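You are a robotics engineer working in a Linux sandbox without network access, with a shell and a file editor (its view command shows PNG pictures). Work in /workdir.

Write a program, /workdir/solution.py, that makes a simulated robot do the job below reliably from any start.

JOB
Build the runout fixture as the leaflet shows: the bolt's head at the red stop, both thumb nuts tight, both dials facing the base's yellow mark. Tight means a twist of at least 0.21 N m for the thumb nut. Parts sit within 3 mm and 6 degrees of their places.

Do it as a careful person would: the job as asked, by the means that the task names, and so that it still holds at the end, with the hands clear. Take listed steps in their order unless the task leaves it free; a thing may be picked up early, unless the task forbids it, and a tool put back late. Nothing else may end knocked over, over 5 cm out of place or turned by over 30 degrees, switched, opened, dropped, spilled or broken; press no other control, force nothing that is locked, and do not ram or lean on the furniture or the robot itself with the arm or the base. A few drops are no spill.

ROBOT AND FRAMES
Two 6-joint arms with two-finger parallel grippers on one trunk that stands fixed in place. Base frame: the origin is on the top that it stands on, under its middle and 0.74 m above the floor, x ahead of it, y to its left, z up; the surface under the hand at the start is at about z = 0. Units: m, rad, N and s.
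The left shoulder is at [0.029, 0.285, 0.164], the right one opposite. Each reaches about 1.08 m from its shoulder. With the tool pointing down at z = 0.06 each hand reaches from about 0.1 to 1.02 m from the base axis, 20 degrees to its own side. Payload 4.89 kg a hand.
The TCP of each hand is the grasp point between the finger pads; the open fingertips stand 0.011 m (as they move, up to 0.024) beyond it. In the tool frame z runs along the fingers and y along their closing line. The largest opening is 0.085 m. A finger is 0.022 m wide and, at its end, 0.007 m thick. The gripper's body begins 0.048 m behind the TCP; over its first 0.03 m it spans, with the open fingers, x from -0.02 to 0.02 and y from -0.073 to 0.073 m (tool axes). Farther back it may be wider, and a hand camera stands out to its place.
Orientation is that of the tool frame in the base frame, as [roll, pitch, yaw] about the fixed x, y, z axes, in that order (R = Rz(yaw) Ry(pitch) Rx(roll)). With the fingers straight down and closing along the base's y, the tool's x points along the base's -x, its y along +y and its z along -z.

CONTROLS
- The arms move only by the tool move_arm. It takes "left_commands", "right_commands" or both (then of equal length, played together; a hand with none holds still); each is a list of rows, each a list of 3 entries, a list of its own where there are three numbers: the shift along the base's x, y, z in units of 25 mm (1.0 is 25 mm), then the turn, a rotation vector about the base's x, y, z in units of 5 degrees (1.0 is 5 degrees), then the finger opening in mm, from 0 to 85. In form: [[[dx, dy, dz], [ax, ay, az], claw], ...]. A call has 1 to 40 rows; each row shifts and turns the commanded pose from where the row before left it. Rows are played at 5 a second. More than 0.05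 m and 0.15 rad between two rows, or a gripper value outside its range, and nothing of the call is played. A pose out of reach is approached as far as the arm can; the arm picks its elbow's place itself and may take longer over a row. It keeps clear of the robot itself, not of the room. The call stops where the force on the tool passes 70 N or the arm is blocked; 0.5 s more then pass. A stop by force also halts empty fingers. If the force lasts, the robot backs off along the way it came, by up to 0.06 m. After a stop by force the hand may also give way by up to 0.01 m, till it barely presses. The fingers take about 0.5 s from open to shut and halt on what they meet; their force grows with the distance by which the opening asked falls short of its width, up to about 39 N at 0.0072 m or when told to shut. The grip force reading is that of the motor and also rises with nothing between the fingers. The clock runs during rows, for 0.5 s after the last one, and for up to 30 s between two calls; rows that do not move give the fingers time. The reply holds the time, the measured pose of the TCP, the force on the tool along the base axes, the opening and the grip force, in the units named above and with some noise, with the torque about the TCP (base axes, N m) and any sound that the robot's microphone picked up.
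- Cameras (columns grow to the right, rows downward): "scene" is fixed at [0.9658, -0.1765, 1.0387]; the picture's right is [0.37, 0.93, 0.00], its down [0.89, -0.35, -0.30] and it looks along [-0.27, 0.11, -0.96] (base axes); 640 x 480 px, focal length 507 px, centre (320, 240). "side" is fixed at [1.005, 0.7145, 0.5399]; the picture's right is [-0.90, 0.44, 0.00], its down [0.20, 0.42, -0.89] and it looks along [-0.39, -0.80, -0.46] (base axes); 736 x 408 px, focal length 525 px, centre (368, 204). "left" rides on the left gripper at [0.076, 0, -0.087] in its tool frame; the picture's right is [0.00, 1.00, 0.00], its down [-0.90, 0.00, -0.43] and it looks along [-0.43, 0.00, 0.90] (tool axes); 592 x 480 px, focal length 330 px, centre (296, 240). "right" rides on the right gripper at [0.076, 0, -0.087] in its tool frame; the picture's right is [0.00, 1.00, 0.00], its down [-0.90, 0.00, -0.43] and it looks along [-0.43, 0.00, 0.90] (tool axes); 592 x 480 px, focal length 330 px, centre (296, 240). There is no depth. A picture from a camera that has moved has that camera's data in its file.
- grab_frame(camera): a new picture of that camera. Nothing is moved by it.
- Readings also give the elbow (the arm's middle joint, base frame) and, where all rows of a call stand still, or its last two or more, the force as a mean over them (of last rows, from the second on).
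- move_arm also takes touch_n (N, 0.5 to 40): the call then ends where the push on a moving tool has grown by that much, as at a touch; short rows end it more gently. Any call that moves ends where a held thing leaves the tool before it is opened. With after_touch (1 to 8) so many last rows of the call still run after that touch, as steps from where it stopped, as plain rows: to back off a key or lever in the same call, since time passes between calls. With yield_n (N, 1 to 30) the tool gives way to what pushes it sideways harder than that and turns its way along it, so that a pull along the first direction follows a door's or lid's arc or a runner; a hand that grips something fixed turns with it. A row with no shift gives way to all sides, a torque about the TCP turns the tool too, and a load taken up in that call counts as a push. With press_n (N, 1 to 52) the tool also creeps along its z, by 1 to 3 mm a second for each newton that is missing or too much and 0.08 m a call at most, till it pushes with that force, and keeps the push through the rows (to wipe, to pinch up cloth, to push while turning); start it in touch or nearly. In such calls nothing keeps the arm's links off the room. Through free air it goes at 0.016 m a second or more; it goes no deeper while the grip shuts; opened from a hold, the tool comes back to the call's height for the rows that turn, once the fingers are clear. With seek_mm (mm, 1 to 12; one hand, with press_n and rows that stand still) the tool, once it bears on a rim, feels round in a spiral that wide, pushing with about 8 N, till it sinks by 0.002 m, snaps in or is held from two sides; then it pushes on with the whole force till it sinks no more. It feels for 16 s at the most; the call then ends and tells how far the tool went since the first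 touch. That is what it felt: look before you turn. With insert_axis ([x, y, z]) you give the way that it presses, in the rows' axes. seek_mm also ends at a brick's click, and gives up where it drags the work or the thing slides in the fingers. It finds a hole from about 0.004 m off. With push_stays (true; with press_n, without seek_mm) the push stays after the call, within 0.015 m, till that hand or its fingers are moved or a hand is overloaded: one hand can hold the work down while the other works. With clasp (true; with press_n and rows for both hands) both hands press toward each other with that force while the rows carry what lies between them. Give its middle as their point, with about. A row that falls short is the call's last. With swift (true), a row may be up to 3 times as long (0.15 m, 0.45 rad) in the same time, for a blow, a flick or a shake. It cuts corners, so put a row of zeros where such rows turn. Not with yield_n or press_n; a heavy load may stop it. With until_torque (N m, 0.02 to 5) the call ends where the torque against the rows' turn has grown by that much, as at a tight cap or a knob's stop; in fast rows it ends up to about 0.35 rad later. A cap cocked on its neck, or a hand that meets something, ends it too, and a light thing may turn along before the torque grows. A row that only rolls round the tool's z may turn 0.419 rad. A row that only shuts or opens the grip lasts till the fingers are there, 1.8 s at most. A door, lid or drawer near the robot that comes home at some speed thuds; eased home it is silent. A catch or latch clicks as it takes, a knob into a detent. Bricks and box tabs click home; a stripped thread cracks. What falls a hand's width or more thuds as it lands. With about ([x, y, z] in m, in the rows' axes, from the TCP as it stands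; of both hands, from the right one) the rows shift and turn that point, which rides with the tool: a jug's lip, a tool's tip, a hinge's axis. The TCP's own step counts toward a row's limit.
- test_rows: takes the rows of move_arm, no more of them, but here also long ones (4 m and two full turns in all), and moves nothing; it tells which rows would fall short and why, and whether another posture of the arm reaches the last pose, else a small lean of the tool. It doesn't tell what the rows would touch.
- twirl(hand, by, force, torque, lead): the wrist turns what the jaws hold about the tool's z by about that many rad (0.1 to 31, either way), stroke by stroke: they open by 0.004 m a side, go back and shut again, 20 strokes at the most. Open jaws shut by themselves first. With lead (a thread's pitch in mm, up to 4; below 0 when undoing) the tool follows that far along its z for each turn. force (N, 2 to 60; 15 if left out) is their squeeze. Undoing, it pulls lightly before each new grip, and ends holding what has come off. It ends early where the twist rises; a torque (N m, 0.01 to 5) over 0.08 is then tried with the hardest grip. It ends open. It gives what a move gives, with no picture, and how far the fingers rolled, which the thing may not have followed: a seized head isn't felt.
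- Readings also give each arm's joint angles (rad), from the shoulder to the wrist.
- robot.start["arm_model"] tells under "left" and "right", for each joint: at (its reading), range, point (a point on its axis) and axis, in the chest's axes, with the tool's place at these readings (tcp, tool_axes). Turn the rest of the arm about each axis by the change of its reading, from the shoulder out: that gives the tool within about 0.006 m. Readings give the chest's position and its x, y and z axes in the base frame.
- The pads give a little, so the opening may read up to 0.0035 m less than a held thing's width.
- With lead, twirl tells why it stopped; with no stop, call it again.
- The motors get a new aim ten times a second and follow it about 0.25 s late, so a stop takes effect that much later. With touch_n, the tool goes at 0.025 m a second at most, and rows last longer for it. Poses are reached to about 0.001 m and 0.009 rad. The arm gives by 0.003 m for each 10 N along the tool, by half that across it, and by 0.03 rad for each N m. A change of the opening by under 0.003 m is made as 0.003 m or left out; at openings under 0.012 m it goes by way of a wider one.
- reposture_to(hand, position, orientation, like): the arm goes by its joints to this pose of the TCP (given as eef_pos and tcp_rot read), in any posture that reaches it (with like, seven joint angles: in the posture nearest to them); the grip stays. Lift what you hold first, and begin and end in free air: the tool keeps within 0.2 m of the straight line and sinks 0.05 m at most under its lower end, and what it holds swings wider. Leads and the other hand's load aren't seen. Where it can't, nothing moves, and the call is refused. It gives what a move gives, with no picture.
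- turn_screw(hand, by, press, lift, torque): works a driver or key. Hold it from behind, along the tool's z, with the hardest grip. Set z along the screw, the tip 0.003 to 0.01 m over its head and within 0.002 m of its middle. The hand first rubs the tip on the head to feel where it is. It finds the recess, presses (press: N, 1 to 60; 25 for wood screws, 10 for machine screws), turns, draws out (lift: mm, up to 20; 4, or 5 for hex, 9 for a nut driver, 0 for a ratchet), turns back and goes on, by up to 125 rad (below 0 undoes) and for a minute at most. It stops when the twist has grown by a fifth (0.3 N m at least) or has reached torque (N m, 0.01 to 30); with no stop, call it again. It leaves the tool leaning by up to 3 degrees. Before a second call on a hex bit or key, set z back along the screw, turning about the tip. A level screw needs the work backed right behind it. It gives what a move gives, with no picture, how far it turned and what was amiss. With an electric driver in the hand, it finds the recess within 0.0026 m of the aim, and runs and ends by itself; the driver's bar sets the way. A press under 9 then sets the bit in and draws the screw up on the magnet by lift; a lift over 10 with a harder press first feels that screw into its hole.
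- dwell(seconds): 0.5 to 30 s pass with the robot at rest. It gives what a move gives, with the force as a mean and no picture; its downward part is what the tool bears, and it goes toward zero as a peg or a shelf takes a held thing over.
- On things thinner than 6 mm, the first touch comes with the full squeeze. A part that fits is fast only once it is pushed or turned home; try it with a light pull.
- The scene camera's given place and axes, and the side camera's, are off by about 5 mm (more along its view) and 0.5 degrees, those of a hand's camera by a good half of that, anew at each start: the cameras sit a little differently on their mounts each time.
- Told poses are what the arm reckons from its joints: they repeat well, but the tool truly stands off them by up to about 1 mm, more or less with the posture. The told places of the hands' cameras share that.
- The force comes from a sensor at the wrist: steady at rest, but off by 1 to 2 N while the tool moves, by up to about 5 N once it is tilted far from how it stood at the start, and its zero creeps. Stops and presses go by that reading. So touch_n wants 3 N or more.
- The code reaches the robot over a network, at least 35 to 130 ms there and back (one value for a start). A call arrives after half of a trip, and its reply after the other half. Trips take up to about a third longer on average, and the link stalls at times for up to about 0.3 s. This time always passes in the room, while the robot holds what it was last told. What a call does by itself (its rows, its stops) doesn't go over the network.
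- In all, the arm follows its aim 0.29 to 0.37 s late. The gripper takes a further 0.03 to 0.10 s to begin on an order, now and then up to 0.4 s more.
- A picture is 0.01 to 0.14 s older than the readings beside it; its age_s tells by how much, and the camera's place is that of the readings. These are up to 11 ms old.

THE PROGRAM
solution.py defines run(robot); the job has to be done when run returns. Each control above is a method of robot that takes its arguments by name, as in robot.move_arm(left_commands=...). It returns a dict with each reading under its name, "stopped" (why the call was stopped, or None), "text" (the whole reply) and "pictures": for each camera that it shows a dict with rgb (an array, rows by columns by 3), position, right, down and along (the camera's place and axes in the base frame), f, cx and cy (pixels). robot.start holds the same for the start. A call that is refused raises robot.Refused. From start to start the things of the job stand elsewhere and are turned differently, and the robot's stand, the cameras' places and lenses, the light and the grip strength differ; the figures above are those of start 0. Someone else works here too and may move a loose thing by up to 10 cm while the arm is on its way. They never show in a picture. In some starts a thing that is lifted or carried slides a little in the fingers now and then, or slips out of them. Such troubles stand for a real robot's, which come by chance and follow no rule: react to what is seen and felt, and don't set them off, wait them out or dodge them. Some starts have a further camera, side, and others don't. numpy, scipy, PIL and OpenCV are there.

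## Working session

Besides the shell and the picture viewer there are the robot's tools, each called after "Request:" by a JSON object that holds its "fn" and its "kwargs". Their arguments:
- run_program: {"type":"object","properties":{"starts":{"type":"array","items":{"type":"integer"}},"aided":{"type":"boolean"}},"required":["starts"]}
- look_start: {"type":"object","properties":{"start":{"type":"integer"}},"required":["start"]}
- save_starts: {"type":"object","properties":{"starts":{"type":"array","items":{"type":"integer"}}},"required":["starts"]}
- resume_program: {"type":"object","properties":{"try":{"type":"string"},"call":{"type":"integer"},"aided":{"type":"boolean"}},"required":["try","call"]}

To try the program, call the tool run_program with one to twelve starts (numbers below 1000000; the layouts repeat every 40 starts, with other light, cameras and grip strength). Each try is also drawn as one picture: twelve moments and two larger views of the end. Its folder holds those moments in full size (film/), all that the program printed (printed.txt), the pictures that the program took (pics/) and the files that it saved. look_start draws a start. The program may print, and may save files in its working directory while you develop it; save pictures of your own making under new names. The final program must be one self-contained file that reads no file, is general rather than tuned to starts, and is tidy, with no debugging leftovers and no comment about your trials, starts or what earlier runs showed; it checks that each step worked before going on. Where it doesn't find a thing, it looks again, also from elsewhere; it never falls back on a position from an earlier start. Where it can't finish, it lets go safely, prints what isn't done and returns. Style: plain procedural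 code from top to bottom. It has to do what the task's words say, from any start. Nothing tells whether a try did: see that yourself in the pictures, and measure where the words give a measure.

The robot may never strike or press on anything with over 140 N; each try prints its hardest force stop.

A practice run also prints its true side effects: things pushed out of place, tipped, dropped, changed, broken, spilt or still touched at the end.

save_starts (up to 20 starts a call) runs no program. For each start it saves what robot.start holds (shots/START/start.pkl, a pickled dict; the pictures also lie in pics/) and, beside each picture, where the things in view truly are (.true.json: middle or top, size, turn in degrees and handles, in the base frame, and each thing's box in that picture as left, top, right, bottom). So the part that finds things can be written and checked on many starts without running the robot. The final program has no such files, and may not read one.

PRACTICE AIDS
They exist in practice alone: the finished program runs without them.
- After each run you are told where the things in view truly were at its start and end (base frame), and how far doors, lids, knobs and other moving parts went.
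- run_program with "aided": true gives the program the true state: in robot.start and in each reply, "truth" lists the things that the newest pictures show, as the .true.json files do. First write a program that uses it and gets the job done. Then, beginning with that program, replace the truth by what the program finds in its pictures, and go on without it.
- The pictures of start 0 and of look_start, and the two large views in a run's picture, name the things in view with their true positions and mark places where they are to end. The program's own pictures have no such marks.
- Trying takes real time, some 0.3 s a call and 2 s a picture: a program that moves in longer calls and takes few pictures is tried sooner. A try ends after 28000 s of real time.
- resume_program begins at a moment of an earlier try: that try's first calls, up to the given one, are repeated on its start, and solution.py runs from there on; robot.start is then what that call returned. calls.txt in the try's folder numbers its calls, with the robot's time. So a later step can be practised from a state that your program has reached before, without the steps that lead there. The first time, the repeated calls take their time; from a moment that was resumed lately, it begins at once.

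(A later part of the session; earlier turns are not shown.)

```bash
cd /workdir; cat src/d_see.py src/e_find.py
```

```text
# ---------------------------------------------------------------- fitting models to pictures

SLOPE = np.float32(1 / 4096)  # the unit in which colour slopes are stored


def sharpened(image):
    """The image, sharpened if its clearest edges are soft."""
    fine, coarse = (cv2.dilate(np.hypot(cv2.Sobel(grey, -1, 1, 0), cv2.Sobel(grey, -1, 0, 1)), None)
                    for grey in (image.mean(2), cv2.GaussianBlur(image.mean(2), (0, 0), 1.5)))
    sharpness = np.median((fine / (coarse + 1))[coarse >= np.percentile(coarse, 98)])
    return image + float(np.clip(1.8 * (2.2 - sharpness), 0, 1.2)) * (image - cv2.GaussianBlur(image, (0, 0), 1.2))


def make_view(picture, pose, blinds=()):
    """A picture with its camera pose, its colour slopes and the solids of the hand that block the sight."""
    image = cv2.GaussianBlur(sharpened(picture["rgb"].astype(np.float32)), (0, 0), 0.6)
    level = cv2.GaussianBlur(image.mean(2), (0, 0), 4)[..., None] + 25
    view = Record(rgb=picture["rgb"], pose=pose, f=picture["f"], centre=np.array([picture["cx"], picture["cy"]]) - 0.5,
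                  slopes=[np.int16(np.rint(cv2.Sobel(image, -1, *order) / (8 * SLOPE * level)))
                          for order in ((1, 0), (0, 1))],
                  open=np.zeros(image.shape[:2], np.uint8))
    view.open[4:-4, 4:-4] = 1
    for outline in blinds:
        cv2.fillConvexPoly(view.open, cv2.convexHull(np.int32(view.f * outline + view.centre)), 0)
    return view


def project(view, points):
    local = (points - view.pose[:3, 3]) @ view.pose[:3, :3]
    return view.f * local[..., :2] / np.maximum(local[..., 2:], 0.01) + view.centre


def pixel_values(image, pixels):
    column, row = np.moveaxis(np.rint(pixels).astype(int), -1, 0)
    return image[np.clip(row, 0, image.shape[0] - 1), np.clip(column, 0, image.shape[1] - 1)]


def visible_edges(view, model, pose, others=()):
    """The model's edge points that the camera can see, in the outer frame."""
    eye = apply(inverse(pose), view.pose[:3, 3])
    edges = model.edges
    ray = unit(eye - edges[:, :3])
    one, other = (ray * edges[:, 6:9]).sum(1), (ray * edges[:, 9:12]).sum(1)
    edges = edges[np.where(edges[:, 12] > 0, one * other < 0, np.maximum(one, other) > 0.05)]
    edges = placed_edges(edges[~screened(edges[:, :3], eye, model.solids)], pose)
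    edges = edges[pixel_values(view.open, project(view, edges[:, :3])) > 0]
    for thing in others:
        back = inverse(thing.pose)
        edges = edges[~screened(apply(back, edges[:, :3]), apply(back, view.pose[:3, 3]), thing.model.solids)]
    return edges


def match_edges(view, edges, reach):
    """For each edge point: how its pixel moves across the edge per metre, how far off the nearest picture edge is,
    and how clear that is (0 to 1)."""
    points = edges[:, :3]
    pixels = project(view, points)
    along = unit(project(view, points + 0.1 * MM * edges[:, 3:6]) - pixels)
    across = along[:, ::-1] * [1, -1]
    offsets = np.arange(-np.ceil(4 * reach) - 1, np.ceil(4 * reach) + 2) / 2
    probes = (pixels[:, None] + offsets[:, None] * across[:, None]).astype(np.float32)
    right, down = (cv2.remap(slope, probes, None, cv2.INTER_CUBIC) * SLOPE for slope in view.slopes)
    strength = (norm(right * across[:, None, :1] + down * across[:, None, 1:])
                - 0.8 * norm(right * along[:, None, :1] + down * along[:, None, 1:]))
    middle = np.maximum(strength[:, 1:-1], 0)
    peaks = (middle >= strength[:, :-2]) & (middle > strength[:, 2:])
    worth = peaks * middle / (middle + 0.08) * np.exp(-0.5 * (offsets[1:-1] / reach) ** 2)
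    best = worth.argmax(1)
    a, b, c = (strength[np.arange(len(best)), best + k] for k in range(3))
    miss = offsets[best + 1] + 0.5 * np.clip(0.5 * (a - c) / (a - 2 * b + c - 1e-9), -1, 1)
    depth = (points - view.pose[:3, 3]) @ view.pose[:3, 2]
    pull = np.c_[view.f * across, -(across * (pixels - view.centre)).sum(1)] / depth[:, None]
    return pull @ view.pose[:3, :3].T, miss, worth.max(1)


def robust_step(rows, misses, worth, reach, stiffness):
    """The least-squares step that explains the misses, with far-off matches counting little."""
    step = np.zeros(rows.shape[1])
    for _ in range(4):
        weighted = rows.T * worth / (1 + (2 * (misses - rows @ step) / reach) ** 2)
        step = np.linalg.solve(weighted @ rows + np.diag(stiffness), weighted @ misses)
    return step


def fit(model, pose, views, others=(), reaches=(4, 3, 2, 1.5, 1, 1), freedom=np.eye(6)):
    """Moves the model onto the pictures' edges, along the given mixtures of shift and turn.
    Returns the pose and a score from 0 to 1."""
    score = 0
    for reach in reaches:
        matches = []
        for view in views:
            edges = visible_edges(view, model, pose, others)
            if len(edges):
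                pull, miss, worth = match_edges(view, edges, reach)
                matches.append(np.c_[pull, np.cross(edges[:, :3] - pose[:3, 3], pull), miss, worth])
        if not matches:
            return pose, 0
        matches = np.vstack(matches)
        stiffness = freedom ** 2 @ np.repeat([1, model.radius ** 2], 3) / (1.5 * MM) ** 2
        step = robust_step(matches[:, :6] @ freedom.T, matches[:, 6], matches[:, 7], reach, stiffness) @ freedom
        pose = moved(pose, step[:3], step[3:])
        score = matches[:, 7].sum() / (len(matches) + 10)
    return pose, score


def snapshot(view, model, pose, others):
    """A model made of the edges that this picture shows clearly, just where it shows them."""
    edges = visible_edges(view, model, pose, others)
    if len(edges):
        pull, miss, worth = match_edges(view, edges, 2)
        edges[:, :3] += pull * (miss / (pull ** 2).sum(1))[:, None]
        edges[:, 6:] = np.r_[-view.pose[:3, 2], -view.pose[:3, 2], 0]
        edges = edges[worth > 0.25]
    return Record(edges=placed_edges(edges, inverse(pose)), solids=[], radius=model.radius)


def calibrate(views, tools, mount, base):
    """Fits the camera's place on the hand and the base's place, given the tool poses of views of the base."""
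    for reach in (10, 8, 6, 4, 3, 2, 1.5, 1, 1):
        matches = []
        for view, tool in zip(views, tools):
            view.pose = tool @ mount
            edges = visible_edges(view, BASE, base)
            edges = edges[edges[:, 2] > base[2, 3] + (BASE_TOP - 0.5) * MM]
            pull, miss, worth = match_edges(view, edges, reach)
            camera = [-part @ tool[:3, :3] for part in (pull, np.cross(edges[:, :3] - view.pose[:3, 3], pull))]
            matches.append(np.c_[np.hstack(camera), pull, np.cross(edges[:, :3] - base[:3, 3], pull)[:, 2], miss, worth])
        matches = np.vstack(matches)
        step = robust_step(matches[:, :10], matches[:, 10], matches[:, 11], reach, np.full(10, 1e3))
        mount, base = moved(mount, step[:3], step[3:6]), moved(base, step[6:9], step[9] * Z)
    return mount, base, matches[:, 11].mean()


# ---------------------------------------------------------------- searching for models

CELL = 2.5 * MM
BINS = 8


def unexplained(view, known):
    """The pixels that lie neither on the edges of the known things nor on the leaflet or a cloth."""
    explained = 1 - view.open
    for other in known:
        points = other.model.skin if other.name == "cloth" else visible_edges(view, other.model, other.pose)[:, :3]
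        column, row = np.clip(np.rint(project(view, points)).astype(int), 0, np.array(explained.shape[::-1]) - 1).T
        explained[row, column] = 1
        if other.name == "leaflet":
            cv2.fillConvexPoly(explained, cv2.convexHull(np.int32(project(view, apply(other.pose, LEAFLET.corners)))), 1)
    return cv2.dilate(explained, np.ones((5, 5), np.uint8)) == 0


def edge_pixels(view, known):
    """Rays through the picture's unexplained edge points, rays through points a little farther along those edges,
    and their clearness."""
    right, down = (slope * SLOPE for slope in view.slopes)
    xx, xy, yy = (cv2.GaussianBlur((a * b).sum(2), (0, 0), 0.7) for a, b in ((right, right), (right, down), (down, down)))
    strength = np.hypot(xx - yy, 2 * xy) ** 0.5
    row, column = np.nonzero((strength > 0.025) & unexplained(view, known))
    angle = np.arctan2(2 * xy[row, column], (xx - yy)[row, column]) / 2
    pixels, across, strength_here = np.c_[column, row], np.c_[np.cos(angle), np.sin(angle)], strength[row, column]
    ridge = strength_here >= np.maximum(pixel_values(strength, pixels + across), pixel_values(strength, pixels - across))
    rays = [np.c_[(p[ridge] - view.centre) / view.f, np.ones(ridge.sum())] @ view.pose[:3, :3].T
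            for p in (pixels, pixels + across[:, ::-1] * [1, -1])]
    return rays[0], rays[1], (strength_here / (strength_here + 0.08))[ridge]


def direction_bin(vectors):
    return np.arctan2(vectors[:, 1], vectors[:, 0]) / np.pi * BINS


def edge_volume(views, low, high, top, known=()):
    """For each height, direction and place: how well the pictures agree on a level edge there (0 to 255)."""
    size = np.ceil((high - low) / CELL).astype(int)
    cells = lattice(*map(np.arange, size)) * CELL + low
    rays = [edge_pixels(view, known) for view in views]
    volume = np.zeros((int(top / CELL) + 1, BINS, *size), np.uint8)
    for layer in range(len(volume)):
        total, seen = np.zeros((*size, BINS), np.float32), np.full(len(cells), 0.5, np.float32)
        for view, (first, second, worth) in zip(views, rays):
            eye = view.pose[:3, 3]
            here, ahead = (eye[:2] + (layer * CELL - eye[2]) * ray[:, :2] / ray[:, 2:] for ray in (first, second))
            index = np.rint((here - low) / CELL).astype(int)
            inside = ((index >= 0) & (index < size)).all(1) & (first[:, 2] < 0)
            direction = np.floor(direction_bin(ahead - here)[inside]).astype(int)
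            votes = np.zeros_like(total)
            for turn in (0, 1):
                np.maximum.at(votes, (*index[inside].T, (direction + turn) % BINS), worth[inside])
            total += votes + cv2.dilate(votes, np.ones((3, 3), np.uint8))
            seen += pixel_values(view.open, project(view, np.c_[cells, np.full(len(cells), layer * CELL)]))
        volume[layer] = np.moveaxis(total * 127 / seen.reshape(*size, 1), 2, 0)
    return volume


def template(model, pose):
    """The volume's cells, from the model's middle, where its edges show from above."""
    edges = placed_edges(model.edges, pose)
    one, other = edges[:, 8], edges[:, 11]
    edges = edges[np.where(edges[:, 12] > 0, one * other < 0, np.maximum(one, other) > 0.3) & (abs(edges[:, 5]) < 0.75)]
    back = inverse(pose)
    edges = edges[~screened(apply(back, edges[:, :3]), apply(back, Z), model.solids)]
    edges = edges[::len(edges) // 60 + 1]
    return np.rint([edges[:, 2] / CELL, direction_bin(edges[:, 3:5]), *edges[:, :2].T / CELL]).astype(int)


def search(model, attitudes, volume, low, count):
    """The best places for the model in any of the attitudes (poses that fix its turn and height)."""
    rim = int(model.radius / CELL) + 2
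    size = volume.shape[2:]
    windows = np.lib.stride_tricks.sliding_window_view(np.pad(volume, [(0, 0), (0, 0), (rim, rim), (rim, rim)]),
                                                       size, (2, 3))
    best, choice = np.zeros(size, np.float32), np.zeros(size, int)
    for number, attitude in enumerate(attitudes):
        layer, direction, x, y = template(model, attitude)
        keep = layer < len(volume)
        score = windows[layer[keep], direction[keep] % BINS, x[keep] + rim, y[keep] + rim].sum(0, np.uint16)
        score = score * np.float32(1 / (keep.sum() + 4))
        choice[score > best] = number
        np.maximum(best, score, out=best)
    peaks = np.argwhere(best == cv2.dilate(best, np.ones((5, 5), np.uint8)))
    peaks = peaks[np.argsort(-best[tuple(peaks.T)])[:count]]
    return [moved(attitudes[choice[tuple(peak)]], np.r_[low + peak * CELL, 0]) for peak in peaks]


# ---------------------------------------------------------------- telling what lies where

FLAT = np.eye(6)[[0, 1, 5]]
UNDER_MAT = block(*MAT, (-100, MAT_TOP), pitch=999, skin=999)
NUDGES = [nudge for axis in (X, Y, Z, -X, -Y, -Z) for nudge in (frame(3 * MM * axis), spin(axis, 8), spin(axis, 24))]
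TABLE_LOW, TABLE_HIGH = np.array([-0.26, -0.52]), np.array([0.30, 0.52])


def thing(name, model, pose, state):
    """state: fixed (not a part), loose, held, or set (in its final place)."""
    return Record(name=name, model=model, pose=pose, state=state, tight=False)


def near(things, point, reach, but=None):
    return [t for t in things if t is not but and t.state != "held" and norm(t.pose[:3, 3] - point) < reach + t.model.radius]


def views_of(views, point, most=7):
    showing = [view for view in views if pixel_values(view.open, project(view, point))]
    return sorted(showing, key=lambda view: norm(view.pose[:3, 3] - point))[:most]


def turn_between(start, end):
    axis = np.cross(start, end)
    return np.radians(degrees_between(start, end)) * (unit(axis) if norm(axis) > 1e-6 else Y)


def resting(model, pose, floor):
    """The pose moved up or down till the model's lowest point is at the floor's height."""
    return moved(pose, (floor * MM - apply(pose, model.corners)[:, 2].min()) * Z)


def attitudes(sort, rest, tilts, floors):
    """The ways in which a part can lie on floors of these heights with that axis up, level or leaning."""
    poses = []
    for tilt in tilts if sort.model.radius < 0.08 else (0,):
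        ways = 1 if not tilt else 2 if sort.round else round(0.4 * tilt)
        for way in range(ways):
            lean = spin(Y, tilt) @ spin(Z, 360 * way / ways) @ frame(turn=turn_between(rest, Z))
            step = 360 if sort.round and lean[2, 2] ** 2 > 0.99 else min(15, 0.4 / sort.model.radius)
            poses += [resting(sort.model, spin(Z, yaw) @ lean, floor) for yaw in np.arange(0, 360, step) for floor in floors]
    return poses


def levelled(sort, pose):
    """The nearest pose in which the part sits in a holder or lies flat, or None."""
    for home in sort.homes:
        if norm(home[:3, 3] - pose[:3, 3]) < 4 * MM and abs(pose[2, 2]) > 0.95:
            pose = moved(pose, turn=turn_between(pose[:3, 2], np.sign(pose[2, 2]) * Z))
            return moved(pose, (home[2, 3] - pose[2, 3]) * Z)
    ups = [pose[:3, :3] @ turn[:3, :3] @ rest for rest in sort.rests for turn in sort.alike]
    if sort.round and len(sort.rests) > 1:
        ups.append(unit(Z - pose[2, 2] * pose[:3, 2]))
    up = max(ups, key=lambda axis: axis[2])
    pose = moved(pose, turn=turn_between(up, Z))
    flat = min((resting(sort.model, pose, floor) for floor in (0, MAT_TOP, BASE_TOP)),
               key=lambda p: abs(p[2, 3] - pose[2, 3]))
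    return flat if degrees_between(up, Z) < 20 and abs(flat[2, 3] - pose[2, 3]) < 3 * MM else None


def dial_side(pose, views):
    """Above zero where the views say that the dial's printed face is where the pose has it, below zero where not."""
    votes = 0
    disc = np.vstack([circle(diameter, sides=60) for diameter in range(4, 44, 2)]) * MM
    for view in views:
        facing = unit(view.pose[:3, 3] - pose[:3, 3]) @ pose[:3, 0]
        pixels = project(view, apply(pose, np.c_[np.full(len(disc), np.sign(facing) * 9.5 * MM), disc]))
        if abs(facing) > 0.4 and pixel_values(view.open, pixels).mean() > 0.9:
            colours = pixel_values(cv2.GaussianBlur(view.rgb, (0, 0), 0.8), pixels).astype(float)
            red = (colours[:, 0] - colours[:, 1]) / (colours.mean(1) + 25)
            needle = np.clip((np.percentile(red, 99.5) - np.median(red)) / 0.035 - 1, -1, 2)
            votes += facing * (needle + np.clip((np.median(colours) - 170) / 100, -0.7, 0.7))
    return votes


def intrusion(name, pose, others):
    """What is taken off a part's score for reaching into the table, the mat or a holder."""
    corners = apply(pose, KINDS[name].model.corners)
    sunk = max(-corners[:, 2].min(), depth_in(UNDER_MAT, corners).max())
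    holders = [t for t in others if t.name == "holder"]
    return np.clip(30 * (sunk - MM) + 0.18 * (overlap(name, pose, holders) > 0.04), 0, 0.15)


def touches(model, pose, others):
    points = apply(pose, model.skin[::5])
    return any(depth_in(solid, apply(inverse(t.pose), points)).max() > -2.5 * MM for t in others for solid in t.model.solids)


def may_lean(model, pose, others):
    """Whether the model is at the mat's edge or touches one of the other things."""
    inland = depth_in(UNDER_MAT, apply(pose, model.skin[::5]) * [1, 1, 0] - 0.05 * Z)
    return inland.min() < 2 * MM and inland.max() > -2 * MM or touches(model, pose, others)


def best_fit(model, guesses, views, others=(), **options):
    return max((fit(model, guess, views, others, **options) for guess in guesses), key=lambda found: found[1])


def fit_part(name, pose, views, things, thorough=False):
    """Fits a part near a guess. Poses that reach into the table, the mat or a holder count less, and a level pose is
    taken where it explains the pictures about as well as a leaning one."""
    sort, nudges = KINDS[name], NUDGES if thorough else []
    views = views_of(views, pose[:3, 3])
    others = [t for t in near(things, pose[:3, 3], sort.model.radius + 0.04) if t.model is not HOLDERS[0][0]]

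    def best(guesses, **options):
        fits = [fit(sort.model, guess, views, others, **options) for guess in guesses]
        return max(((p, s - intrusion(name, p, others)) for p, s in fits), key=lambda found: found[1])

    pose, score = best([pose], reaches=(6,) * thorough + (4, 3, 2, 1.5, 1, 1))
    for _ in range(4 if thorough else 2 * (name in LOOK_ALIKE and score > sort.sure - 0.1)):
        rivals = sorted((pose @ other for other in LOOK_ALIKE.get(name, ())),
                        key=lambda p: -fit(sort.model, p, views, (), (2,))[1])
        rival, rival_score = best(rivals[:5] + [pose @ nudge for nudge in nudges])
        if rival_score < score + 0.003:
            break
        pose, score = rival, rival_score
    if name == "dial" and dial_side(pose, views) < 0:
        pose, score = best([pose @ spin(Z, 180) @ nudge for nudge in [EYE] + nudges])
    flat = levelled(sort, pose)
    if flat is not None:
        flat, flat_score = best([shift(*by, 0) @ flat for by in lattice(*[(-1.5, 0, 1.5) if thorough else (0,)] * 2)],
                                freedom=FLAT)
        if flat_score > score - (0.05 if may_lean(sort.model, pose, others) else 0.12):
            pose, score = flat, max(score, flat_score)
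    if sort.round and abs(pose[2, 2]) < 0.9999:
        level = unit(np.cross(Z, pose[:3, 2]))
        pose[:3, :2] = np.c_[np.cross(level, pose[:3, 2]), level]
    return pose, score


def is_started(pose, seat):
    """Whether a part at this pose is in line with a seat and in it, though perhaps not all the way."""
    by = gap(seat, pose)[0]
    return norm(by[:2]) < 3 * MM and -3 * MM < by[2] < 10.5 * MM


def is_seated(name, pose):
    """Whether a part's lower end is in one of its holders or final places."""
    ends = np.outer([bound(KINDS[name].model.corners[:, 2]) for bound in (min, max)], Z)
    foot = frame(min(apply(pose, ends), key=lambda end: end[2]))
    seats = [*KINDS[name].homes, *(goal for step, goal in STEPS if step == name)]
    return any(is_started(foot, frame(apply(seat, ends[0]))) for seat in seats)


def overlap(name, pose, things):
    """The share of a part at this pose that would lie in the table or in known things, its own seat aside."""
    model, seated = KINDS[name].model, is_seated(name, pose)
    points = apply(pose, model.skin[::7])
    inside = points[:, 2] < -3 * MM
    for other in near(things, pose[:3, 3], model.radius):
        if other.state == "loose" or other.name == name or not seated:
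            local = apply(inverse(other.pose), points)
            for solid in other.model.solids:
                inside |= depth_in(solid, local) > (-MM if solid is LEAFLET.solids[0] else 1.5 * MM)
            if other.state != "fixed" and norm(other.pose[:3, 3] - pose[:3, 3]) < 8 * MM:
                return 1
    return inside.mean()


def borrowed(name, pose, views, things):
    """How much of a part's score, beyond the usual, comes from edges that belong to known things."""
    model, worths = KINDS[name].model, [np.zeros(10)]
    for view in [] if is_seated(name, pose) else views_of(views, pose[:3, 3]):
        edges = visible_edges(view, model, pose, near(things, pose[:3, 3], model.radius + 0.04))
        if len(edges):
            worths.append(match_edges(view, edges, 1)[2]
                          * ~pixel_values(unexplained(view, things), project(view, edges[:, :3])))
    return max(0, np.concatenate(worths).mean() - 0.1)


def oddness(name, pose, views, things):
    """What is taken off the score of a new find that floats, reaches into known things or borrows their edges."""
    model, share = KINDS[name].model, overlap(name, pose, things)
    lowest = min(apply(pose, model.corners), key=lambda corner: corner[2])
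    air = lowest[2] - MAT_TOP * MM * (depth_in(UNDER_MAT, lowest * [1, 1, 0]) > -5 * MM)
    if share > 0.25:
        return 1
    floats = air > 6 * MM and not touches(model, pose, near(things, pose[:3, 3], model.radius))
    return 0.1 * (share > 0.04) + 12 * air * floats + borrowed(name, pose, views, things)


def others_than(job, part):
    return [t for t in job.things if t is not part]


def forget(job, part, why):
    """Strikes a part off the map, so that it is looked for again, and believed less readily at the same spot."""
    job.things = others_than(job, part)
    job.doubted.append(part)
    job.searches = [(part.pose[:3, 3], 60), (None, 0.03), (part.pose[:3, 3], 15)]
    return Trouble(f"the {part.name} {why}")


def missing(job, name):
    return KINDS[name].count - sum(t.name == name for t in job.things)


def accept(job, guesses, views, surer):
    """Adds the guesses that fit best as loose parts, while parts of their kind are missing. Returns the near misses."""
    fits = [(name, *fit_part(name, pose, views, job.things))
            for name, pose in guesses if overlap(name, pose, job.things) < 0.3]
    fits = [Record(name=name, pose=pose, odd=0, doubt=KINDS[name].sure - score
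                   + 0.03 * sum(t.name == name and norm(gap(t.pose, pose)[0]) < 8 * MM for t in job.doubted))
            for name, pose, score in fits]
    while fits:
        best = min(fits, key=lambda each: each.doubt + each.odd)
        if best.doubt + best.odd > -surer:
            break
        odd = oddness(best.name, best.pose, views, job.things)
        if odd <= best.odd:
            note(f"found (odd {odd:.2f})", best.name, best.pose, best.pose, KINDS[best.name].sure - best.doubt)  # dev
            job.things.append(thing(best.name, KINDS[best.name].model, best.pose, "loose"))
            fits = [each for each in fits if each is not best and missing(job, each.name)]
        best.odd = odd
    return [(each.name, each.pose) for each in fits if each.doubt < 0.03]


def refit(job, part, views, thorough=False):
    """Corrects a part's pose if the views show it clearly. Returns by how much its score is better than it must be."""
    others = others_than(job, part)
    pose, score = fit_part(part.name, part.pose, views, others, thorough)
    note("located", part.name, pose, part.pose, score)  # dev
    if norm(gap(pose, part.pose)[0]) > 2 * MM:
        score -= borrowed(part.name, pose, views, others)
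    if score > KINDS[part.name].sure:
        part.pose = pose
    return score - KINDS[part.name].sure


def identify(job, views, low=TABLE_LOW, high=TABLE_HIGH, floors=(0, MAT_TOP)):
    """Looks in the views for the parts whose place is not known: in their holders and places first, then anywhere."""
    begun = STEPS[:sum(t.state == "set" for t in job.things) + 2]
    likely, guesses = [(name, home) for name, sort in KINDS.items() for home in sort.homes] + begun, []
    for tilts, surer in ((0,), 0.08), ((0, 15, 30, 45), 0):
        accept(job, [(name, pose) for name, pose in likely if missing(job, name)], views, max(surer, 0.03))
        wanted = [name for name in KINDS if missing(job, name)]
        if wanted:
            volume = edge_volume(views, low, high, 0.06 + max(floors) * MM, [t for t in job.things if t.state != "held"])
            guesses += [(name, pose) for name in wanted for rest in KINDS[name].rests + PERCHES.get(name, [])
                        for pose in search(KINDS[name].model, attitudes(KINDS[name], rest, tilts, floors), volume, low, 16)]
            guesses = accept(job, guesses, views, surer)


def identify_perched(job, views):
    """Looks for a dial that leans in a post or in the bridge with only its plunger in the hole."""
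    for corners, floor in ([(-0.07, 0.17), (0.04, 0.37)], 33), ([(-0.06, -0.09), (0.06, 0.09)], 95):
        if missing(job, "dial"):
            low, high = np.array(corners)
            volume = edge_volume(views, low, high, (floor + 105) * MM, job.things)
            poses = search(DIAL, attitudes(KINDS["dial"], Z, (10, 20), (floor,)), volume, low, 4)
            accept(job, [("dial", pose) for pose in poses], views, 0.03)


def find_base(view):
    low, high = np.array([0.25, -0.4]), np.array([0.75, 0.4])
    volume = edge_volume([view], low, high, 0.035)
    guesses = search(BASE, [spin(Z, yaw) for yaw in range(-30, 31, 2)], volume, low, 5)
    return best_fit(BASE, guesses, [view], freedom=FLAT)


def find_leaflet(view):
    low, high = np.array([-0.32, -0.45]), np.array([-0.05, 0.45])
    guesses = search(LEAFLET, [spin(Z, yaw) for yaw in range(-20, 21)], edge_volume([view], low, high, 0.27), low, 6)
    pose, _ = best_fit(LEAFLET, guesses, [view], freedom=FLAT)
    return best_fit(LEAFLET, [pose @ shift(0, y, 0) for y in range(-30, 31, 6)], [view], freedom=FLAT)


def tints(view):
    """The picture's colours apart from their brightness."""
    levels = np.log(cv2.GaussianBlur(view.rgb.astype(np.float32), (0, 0), 1.5) + 12)
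    return levels[..., ::2] - levels[..., 1:2]


def find_cloth(views, side):
    """A model of the heap, if any, that lies on one side of the mat and is unlike both the wood and the mat in colour."""
    xs, ys, zs = steps(-0.45, 0.3, 0.006), side * steps(0.3, 0.75, 0.006), steps(0.005, 0.125, 0.01)
    points, colours = lattice(xs, ys, zs), [tints(view) for view in views]

    def usual_tint(y):
        pixels = [project(view, lattice(steps(-0.05, 0.2, 0.01), [side * y], [0])) for view in views]
        return np.median(np.concatenate([pixel_values(tint, line)[pixel_values(view.open, line) > 0]
                                         for view, tint, line in zip(views, colours, pixels)]), 0)

    wood, mat = usual_tint(0.38), usual_tint(0.33)
    votes, seen = np.zeros((2, 2, len(points)))
    for view, tint in zip(views, colours):
        share = (tint - wood) @ (mat - wood) / norm(mat - wood) ** 2
        odd = norm(tint - wood - np.clip(share, -0.5, 1.05)[..., None] * (mat - wood)) > 0.12
        pixels = project(view, points)
        seen += pixel_values(view.open, pixels)
        for tally, hue in zip(votes, (share < 1, share >= 1)):
            patches = cv2.morphologyEx(np.uint8(odd & hue), cv2.MORPH_CLOSE, np.ones((9, 9), np.uint8))
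            tally += pixel_values(view.open * patches, pixels)
    heights = np.zeros((len(xs), len(ys)), np.float32)
    for full in np.logical_and.accumulate((votes >= np.maximum(2, 0.7 * seen)).reshape(2, len(xs), len(ys), -1), 3):
        ground = np.uint8(full[..., 0])
        patches, inward = cv2.connectedComponents(ground)[1], 0.006 * cv2.distanceTransform(ground, cv2.DIST_L2, 5)
        heights += np.isin(patches, patches[inward > 0.025]) * np.minimum(0.01 * full.sum(2), 0.03 + inward)
    heights = cv2.dilate(heights.repeat(3, 0).repeat(3, 1), np.ones((5, 5), np.uint8)).ravel()
    skin = np.c_[lattice(*(np.linspace(axis[0], axis[-1], 3 * len(axis)) for axis in (xs, ys))), heights][heights > 0]
    return Record(solids=[], edges=np.zeros((0, 13)), skin=skin, radius=0)
```

```bash
cd /workdir; cat src/f_room.py src/g_move.py
```

```text
# ---------------------------------------------------------------- room for the hand and the arm

MAP_LOW, MAP_SIZE = np.array([-0.5, -0.85]), (950, 1700)
MARGINS = (12, 6, 3, 1)


def map_cells(points):
    index = np.clip(np.rint((points[:, :2] - MAP_LOW) / MM).astype(int), 0, np.array(MAP_SIZE) - 1)
    return index[:, 0], index[:, 1]


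def room_map(job, *without):
    """The height of the bench at each millimetre, with the things on it widened by each of the margins,
    and points on all that stands high enough to meet an arm. A part that is being looked for counts where it last was."""
    heights, tall = np.zeros(MAP_SIZE, np.float32), [-Z]
    standing = [t for t in job.things if t.state != "held" and not any(t is other for other in without)]
    for other in standing + job.doubted[-1:] * bool(job.searches):
        points = apply(other.pose, other.model.skin)
        np.maximum.at(heights, map_cells(points), points[:, 2].astype(np.float32))
        tall.append(points[points[:, 2] > 0.03][::11])
    discs = {m: cv2.getStructuringElement(cv2.MORPH_ELLIPSE if m > 1 else cv2.MORPH_RECT, (2 * m + 1,) * 2) for m in MARGINS}
    wide = {margin: cv2.dilate(heights, disc) for margin, disc in discs.items()}
    return Record(heights=wide, tall=cKDTree(np.vstack(tall)), shunned=job.shunned, known={})


def headroom(room, points, margin):
    """How far the points could sink before one of them touches."""
    return (points[:, 2] - room.heights[margin][map_cells(points)]).min()


def failures(room, arm, pose):
    """How often something has gone wrong with this hand at, above or below about this pose."""
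    gaps = [gap(pose, other) for name, other in room.shunned if name == arm.name]
    return sum(norm(by[:2]) < 0.02 and norm(turn) < 0.35 for by, turn in gaps)


def fingertip(width):
    """How far the fingertips stand beyond the TCP at this opening, in millimetres."""
    return np.sqrt(57.5 ** 2 - (width / 2 - 5.5) ** 2) - 33


@lru_cache(None)
def fingers(opening, shut):
    """The solids that the fingers sweep between two openings (mm), in the tool frame."""
    inner, outer, tip, root = shut / 2, opening / 2, fingertip(shut), fingertip(opening)
    link = [(inner + 1, tip - 38), (7, -85), (70, -92), (max(68, outer + 32), -62),
            (outer + 32, tip - 45), (outer + 14, tip - 38)]
    return [solid for side in (EYE, spin(Z, 180)) for solid in (
        block((-11, 11), (inner, outer + 7), (root - 37.5, tip), place=side, skin=2.5, pitch=99),
        block((-9, 9), (inner, outer + 14), (root - 42, tip - 6), place=side, skin=3.5, pitch=99),
        prism(cv2.convexHull(np.float32(link))[:, 0], -19, 19, side @ ALONG_X, skin=5, pitch=99))]


PALM = np.vstack([solid.skin for solid in (
    prism([(22, -48), (-22, -48), (-42, -82), (42, -82)], -20, 20, ALONG_X, skin=5), rod(78, -190, -85, skin=8),
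    block((-53, -30), (-14, 14), (-122, -80), skin=5), block((35, 100), (-17, 17), (-120, -78), skin=5))])
HAND_CORNERS = np.vstack([lattice([-20, 20], [-75, 75], [-90, -50]), lattice([-11, 11], [-50, 50], [11]),
                          lattice([-53, 100], [-17, 17], [-120, -78]), lattice([-35, 35], [-35, 35], [-190])]) * MM


@lru_cache(None)
def hand_points(opening, shut):
    return np.vstack([PALM] + [solid.skin for solid in fingers(opening, shut)])


def joint_frames(arm, angles):
    """How each joint has moved the rest of the arm, in the bench frame."""
    frames = [inverse(arm.bench) @ arm.chest]
    for point, axis, turn in zip(arm.points, arm.axes, angles - arm.zero):
        step = frame(turn=axis * turn)
        step[:3, 3] = point - step[:3, :3] @ point
        frames.append(frames[-1] @ step)
    return np.array(frames[1:])


def joint_lines(arm, frames):
    return (np.einsum("nij,nj->ni", frames[:, :3, :3], arm.points) + frames[:, :3, 3],
            np.einsum("nij,nj->ni", frames[:, :3, :3], arm.axes))


def solve(arm, pose):
    """The joint angles for a tool pose in the arm's usual posture, or None."""
    angles = arm.zero.copy()
    for _ in range(30):
        frames = joint_frames(arm, angles)
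        tool = frames[-1] @ arm.tool
        error = np.concatenate(gap(tool, pose))
        points, axes = joint_lines(arm, frames)
        if norm(error) < 2e-3:
            angles[-1] = (angles[-1] + np.pi) % (2 * np.pi) - np.pi
            inside = (angles > arm.ranges[:, 0] + 0.1) & (angles < arm.ranges[:, 1] - 0.1)
            return angles if (inside | (norm(axes) == 0)).all() else None
        if abs(error[3:] @ axes[-1]) > 0.5:
            angles[-1] += error[3:] @ axes[-1]
            continue
        slopes = np.c_[np.cross(axes, tool[:3, 3] - points), axes]
        step = slopes @ np.linalg.solve(slopes.T @ slopes + 1e-4 * np.eye(6), error)
        angles[:-1] = np.clip(angles + step / max(1, abs(step).max() / 0.4), *arm.ranges.T)[:-1]
        angles[-1] += step[-1] / max(1, abs(step).max() / 0.4)
    return None


def arm_clearance(arm, room, angles):
    """The least distance from the arm's links to the table and the things on it, or from the hand to its own shoulder."""
    frames = joint_frames(arm, angles)
    points, axes = joint_lines(arm, frames)
    elbow = points[3] + (points[1] - points[3]) @ axes[1] * axes[1]
    wrist = points[6] + (points[5] - points[6]) @ axes[6] * axes[6]
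    shoulder = points[1] + 0.03 * unit(points[1] - points[0])
    links = [(shoulder, shoulder, 0.065), (points[1], elbow, 0.05), (elbow, points[3], 0.06), (points[3], points[4], 0.045),
             (points[4], points[5], 0.048), (points[5], wrist, 0.048)]
    centres = np.vstack([np.linspace(a, b, 20) for a, b, _ in links])
    outer = np.minimum(room.tall.query(centres)[0], centres[:, 2] - 0.03) - np.repeat([link[2] for link in links], 20)
    inner = norm(apply(frames[-1] @ arm.tool, HAND_CORNERS)[:, None, :2]
                 - np.linspace(points[0], points[1], 6)[:, :2]) - 0.086
    return min(outer.min(), inner.min())


# ---------------------------------------------------------------- moving and looking

DOWN = spin(Y, 180)
GIVE = 0.42 * MM  # how far a pressing hand stays behind its commanded pose, for each newton


def read(arm, reply):
    arm.told = frame(reply[arm.name + "_eef_pos"], Rotation.from_euler("xyz", reply[arm.name + "_tcp_rot"]).as_rotvec())
    arm.pose = inverse(arm.bench) @ arm.told
    arm.angles = np.array(reply[arm.name + "_joint angles"])
    arm.width = reply[arm.name + "_gripper_width"] / MM
    arm.force = np.array(reply[arm.name + "_wrist_force"])
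    arm.torque, arm.squeeze = np.array(reply[arm.name + "_ft_torque"]), reply[arm.name + "_grasp_force"]  # dev


def camera_pose(picture):
    return frame(picture["position"],
                 Rotation.from_matrix(np.c_[picture["right"], picture["down"], picture["along"]]).as_rotvec())


def make_arm(start, name, side):
    """bench: the bench frame as this arm reckons it. aim: its commanded pose. mount: its camera in the tool frame."""
    model = start["arm_model"][name]
    chest = frame(start["chest position"], Rotation.from_matrix(np.transpose(start["chest axes"])).as_rotvec())
    arm = Record(name=name, side=side, bench=EYE, chest=chest, opening=85, load=None, grip=None, parked=False,
                 zero=np.array(model["at"]), ranges=np.array(model["range"]),
                 points=np.array(model["point"]), axes=np.array(model["axis"]),
                 tool=frame(model["tcp"], Rotation.from_matrix(np.transpose(model["tool_axes"])).as_rotvec()))
    read(arm, start)
    arm.aim = arm.told
    arm.mount = arm.told_mount = inverse(arm.told) @ camera_pose(start["pictures"][name])
    return arm


def move(job, arm, poses, opening=None, stride=40, rest=0, **options):
    """Leads the tool through the poses in rows of at most `stride` mm. Returns why it stopped early, or None."""
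    arm.opening = arm.opening if opening is None else opening
    arm.parked = False
    rows = []
    for pose in poses:
        by, turn = gap(arm.aim, arm.bench @ pose)
        count = int(max(norm(by) / (stride * MM), norm(turn) / 0.14)) + 1
        rows += [[(by / count / 0.025).tolist(), (np.degrees(turn) / count / 5).tolist(), float(arm.opening)]] * count
        arm.aim = arm.bench @ pose
    rows += [[[0, 0, 0], [0, 0, 0], float(arm.opening)]] * rest
    for first in range(0, len(rows), 40):
        reply = job.robot.move_arm(**{arm.name + "_commands": rows[first:first + 40]}, **options)
        read(arm, reply)
        if reply["stopped"]:
            break
    trace(job, arm, reply, rows, options)  # dev
    by, turn = gap(arm.aim, arm.told)
    adrift = reply["stopped"] or "press_n" in options or norm(by) > 4 * MM or norm(turn) > 0.03
    arm.aim = arm.told if adrift else moved(arm.aim, 0.2 * by, 0.2 * turn)
    if "press_n" in options and not reply["stopped"]:
        arm.aim = moved(arm.aim, -GIVE * max(0, arm.force[2]) * Z)
    if arm.load and arm.width < 3:
        part, arm.load = arm.load, None
        part.pose = arm.pose @ inverse(arm.grip)
        raise forget(job, part, "slipped out of the fingers")
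    if arm.load and abs(arm.width - arm.grip_width) > 4:
        arm.grip_width = arm.width
        raise Trouble(f"the {arm.load.name} has turned in the fingers")
    return reply["stopped"]


def aimed(arm):
    return inverse(arm.bench) @ arm.aim


def carried_points(arm):
    """The hand's outline, with what it holds, in the tool frame."""
    if arm.load is None:
        return hand_points(round(arm.opening), round(arm.opening))
    return np.vstack([hand_points(round(arm.width), round(arm.width)), apply(inverse(arm.grip), arm.load.model.skin[::3])])


def route(arm, room, target, points):
    """Poses that lead up, across and down to the target, just high enough for the hand and the arm to clear
    everything, and if need be in a bow round the shoulder; none if there is no such way."""
    end, start = solve(arm, target), aimed(arm)
    if end is None:
        return []
    by = target[:3, 3] - start[:3, 3]
    needed = min(0, *(arm_clearance(arm, room, angles) for angles in (arm.angles, end))) - 2 * MM
    for bow in 0, 0.06, 0.14:
        count = int(max((norm(by[:2]) + 2 * bow) / 0.04, abs(end - arm.angles).max() / 0.13)) + 1
        shares = np.arange(count + 1) / count
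        path = [joint_frames(arm, arm.angles + share * (end - arm.angles))[-1] @ arm.tool for share in shares[1:-1]]
        path = [moved(pose, start[:3, 3] + share * by + bow * np.sin(np.pi * share) * X - pose[:3, 3])
                for pose, share in zip([start, *path, target], shares)]
        safe = max(pose[2, 3] - headroom(room, apply(pose, points), 12) for pose in path) + (30 if arm.load else 15) * MM
        for height in safe + np.arange(0, 0.3, 0.04):
            heights = np.interp(shares, (0, 1), (max(height, start[2, 3]), max(height, target[2, 3])))
            across = [moved(pose, (z - pose[2, 3]) * Z) for pose, z in zip(path, heights)]
            postures = (solve(arm, pose) for pose in across[1:-1:2])
            if all(angles is None or arm_clearance(arm, room, angles) > needed for angles in postures):
                up = [across[0], across[0]] if height > start[2, 3] else []
                down = [across[-1], target] if height > target[2, 3] else []
                return up + across[1:] + down
    return []


def go(job, arm, target, opening=None, rest=0):
    points = carried_points(arm)
    if opening is not None:
        points = np.vstack([points, hand_points(opening, opening)])
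    poses = route(arm, room_map(job), target, points)
    stopped = move(job, arm, poses, opening, stride=45, rest=rest) if poses else "there is no free way"
    if stopped or norm(gap(arm.pose, target)[0]) > 5 * MM:
        job.shunned.append((arm.name, target))
        raise Trouble(f"the {arm.name} arm did not get there ({stopped or 'it fell short'})")


def park(job, arm):
    go(job, arm, inverse(arm.bench) @ frame([0.3, 0.31 * arm.side, 0.62]) @ DOWN)
    arm.parked = True


def park_both(job):
    for arm in sorted(job.arms, key=lambda arm: arm.parked):
        park(job, arm)


def travel(job, arm, target, opening=None, rest=0):
    """Takes the hand to a pose, once the other arm is out of the way."""
    for other in job.arms:
        if other is not arm and not other.parked:
            park(job, other)
    go(job, arm, target, opening, rest)


def take_view(job, arm):
    picture = job.robot.grab_frame(camera=arm.name)["pictures"][arm.name]
    told = camera_pose(picture) @ inverse(arm.told_mount)
    told[:3, 3] = arm.told[:3, 3]
    corners = [apply(inverse(arm.mount), solid.corners) for solid in fingers(round(arm.width) + 2, round(arm.width))]
    view = make_view(picture, inverse(arm.bench) @ told @ arm.mount,
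                     [c[:, :2] / np.maximum(c[:, 2:], 0.01) for c in corners])
    view.open[-50:] = 0
    view.told = told
    keep_view(job, arm, view)  # dev
    return view


def heading(pose):
    """The tool's turn about the vertical in degrees; at zero the hand camera is on the robot's side of it."""
    return np.degrees(np.arctan2(-pose[0, 1], pose[1, 1]))


def look_from(job, arm, eye, yaw, pitch=0):
    """A view with the camera at that place, or as near to it as the hand and the arm find room; None if they don't."""
    room, points = room_map(job), hand_points(85, 0)
    pose = spin(Z, yaw) @ spin(Y, pitch) @ DOWN
    pose[:3, 3] = eye - pose[:3, :3] @ arm.mount[:3, 3]
    for _ in range(8):
        pose = moved(pose, max(0, 15 * MM - headroom(room, apply(pose, points), 12)) * Z)
        angles = solve(arm, pose)
        if angles is not None and arm_clearance(arm, room, angles) > 3 * MM and not failures(room, arm, pose):
            travel(job, arm, pose, 85, rest=1)
            return take_view(job, arm)
        pose = moved(pose, 0.025 * unit(np.array([0, 0.1 * arm.side, pose[2, 3]]) - pose[:3, 3]))
    return None


def look_at_base(job, arm, looks):
    views = []
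    for yaw, pitch, distance in looks:
        ray = (spin(Z, yaw * arm.side) @ spin(Y, pitch - 15))[:3, 2]
        views.append(look_from(job, arm, BASE_TOP * MM * Z + distance * ray, yaw * arm.side, pitch))
    return [view for view in views if view]


def calibrate_arm(arm, base_views, other_views=()):
    arm.mount, arm.bench, score = calibrate(base_views, [view.told for view in base_views], arm.mount, arm.bench)
    print("calibrated", arm.name, arm.bench[:3, 3], np.concatenate(gap(arm.told_mount, arm.mount)) * 1000, score)  # dev
    arm.pose = inverse(arm.bench) @ arm.told
    for view in [*base_views, *other_views]:
        view.pose = inverse(arm.bench) @ view.told @ arm.mount
    if score < 0.45:
        raise Trouble("the base is not seen clearly")


def sweep(job, arm, aside=0):
    """Views of this arm's half of the table: outward along the back, then inward along the front."""
    looks = ([(-0.02, y, -90) for y in steps(0.13, 0.49, 0.1)] + [(-0.08, 0.42, -30), (0.08, 0.38, 30)]
             + [(0.16, y, 90) for y in steps(0.01, 0.37, 0.1)[::-1]])
    views = [look_from(job, arm, np.array([x + aside, (y + aside) * arm.side, 0.3]), yaw * arm.side) for x, y, yaw in looks]
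    return [view for view in views if view]


def locate_base(job, arm):
    """Finds the base, which fixes the bench frame and the places of the holders."""
    for x, y in (0.45, 0), (0.42, -0.1), (0.42, 0.1), (0.52, 0):
        view = look_from(job, arm, np.array([x, y, 0.47]), 0, 10)
        base, score = find_base(view) if view else (None, 0)
        if score > 0.4:
            job.things = [thing("holder", model, pose, "fixed") for model, pose in HOLDERS]
            for each in job.arms:
                each.bench, each.pose = base, inverse(base) @ each.told
            return
    raise Stuck("the base was not found")


def locate_leaflet(job, arm):
    """Finds the leaflet's stand, and returns the view that shows it."""
    for x, y, pitch in (0.02, 0.01, 46), (0, 0.05, 44), (0.04, 0.04, 50):
        view = look_from(job, arm, np.array([x, y * arm.side, 0.48]), 0, pitch)
        pose, score = find_leaflet(view) if view else (None, 0)
        if view: note("located", "leaflet", pose, job.leaflet.pose if job.leaflet else EYE, score)  # dev
        if score > 0.25:
            if job.leaflet is None:
                job.leaflet = thing("leaflet", LEAFLET, pose, "fixed")
                job.things.append(job.leaflet)
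            job.leaflet.pose = pose
            return view
    raise Trouble("the leaflet is not seen")


def survey(job):
    """Finds the base and the leaflet, calibrates both hand cameras on the base, and finds everything else."""
    if not job.things:
        locate_base(job, job.arms[0])
    views, cloths = [take_view(job, job.arms[0]), locate_leaflet(job, job.arms[0])], []
    for arm in job.arms:
        base_views = look_at_base(job, arm, [(0, 0, 0.2), (0, 28, 0.22), (-60, 10, 0.21), (-100, -20, 0.24)])
        own = sweep(job, arm)
        base_views += look_at_base(job, arm, [(100, -20, 0.24), (60, 10, 0.21)])
        calibrate_arm(arm, base_views, own + (views if arm is job.arms[0] else []))
        views += base_views + own
        cloths.append(thing("cloth", find_cloth(own, arm.side), EYE, "fixed"))
    job.leaflet.pose = job.leaflet_home = find_leaflet(views.pop(1))[0]
    job.things += cloths
    identify(job, views)
```

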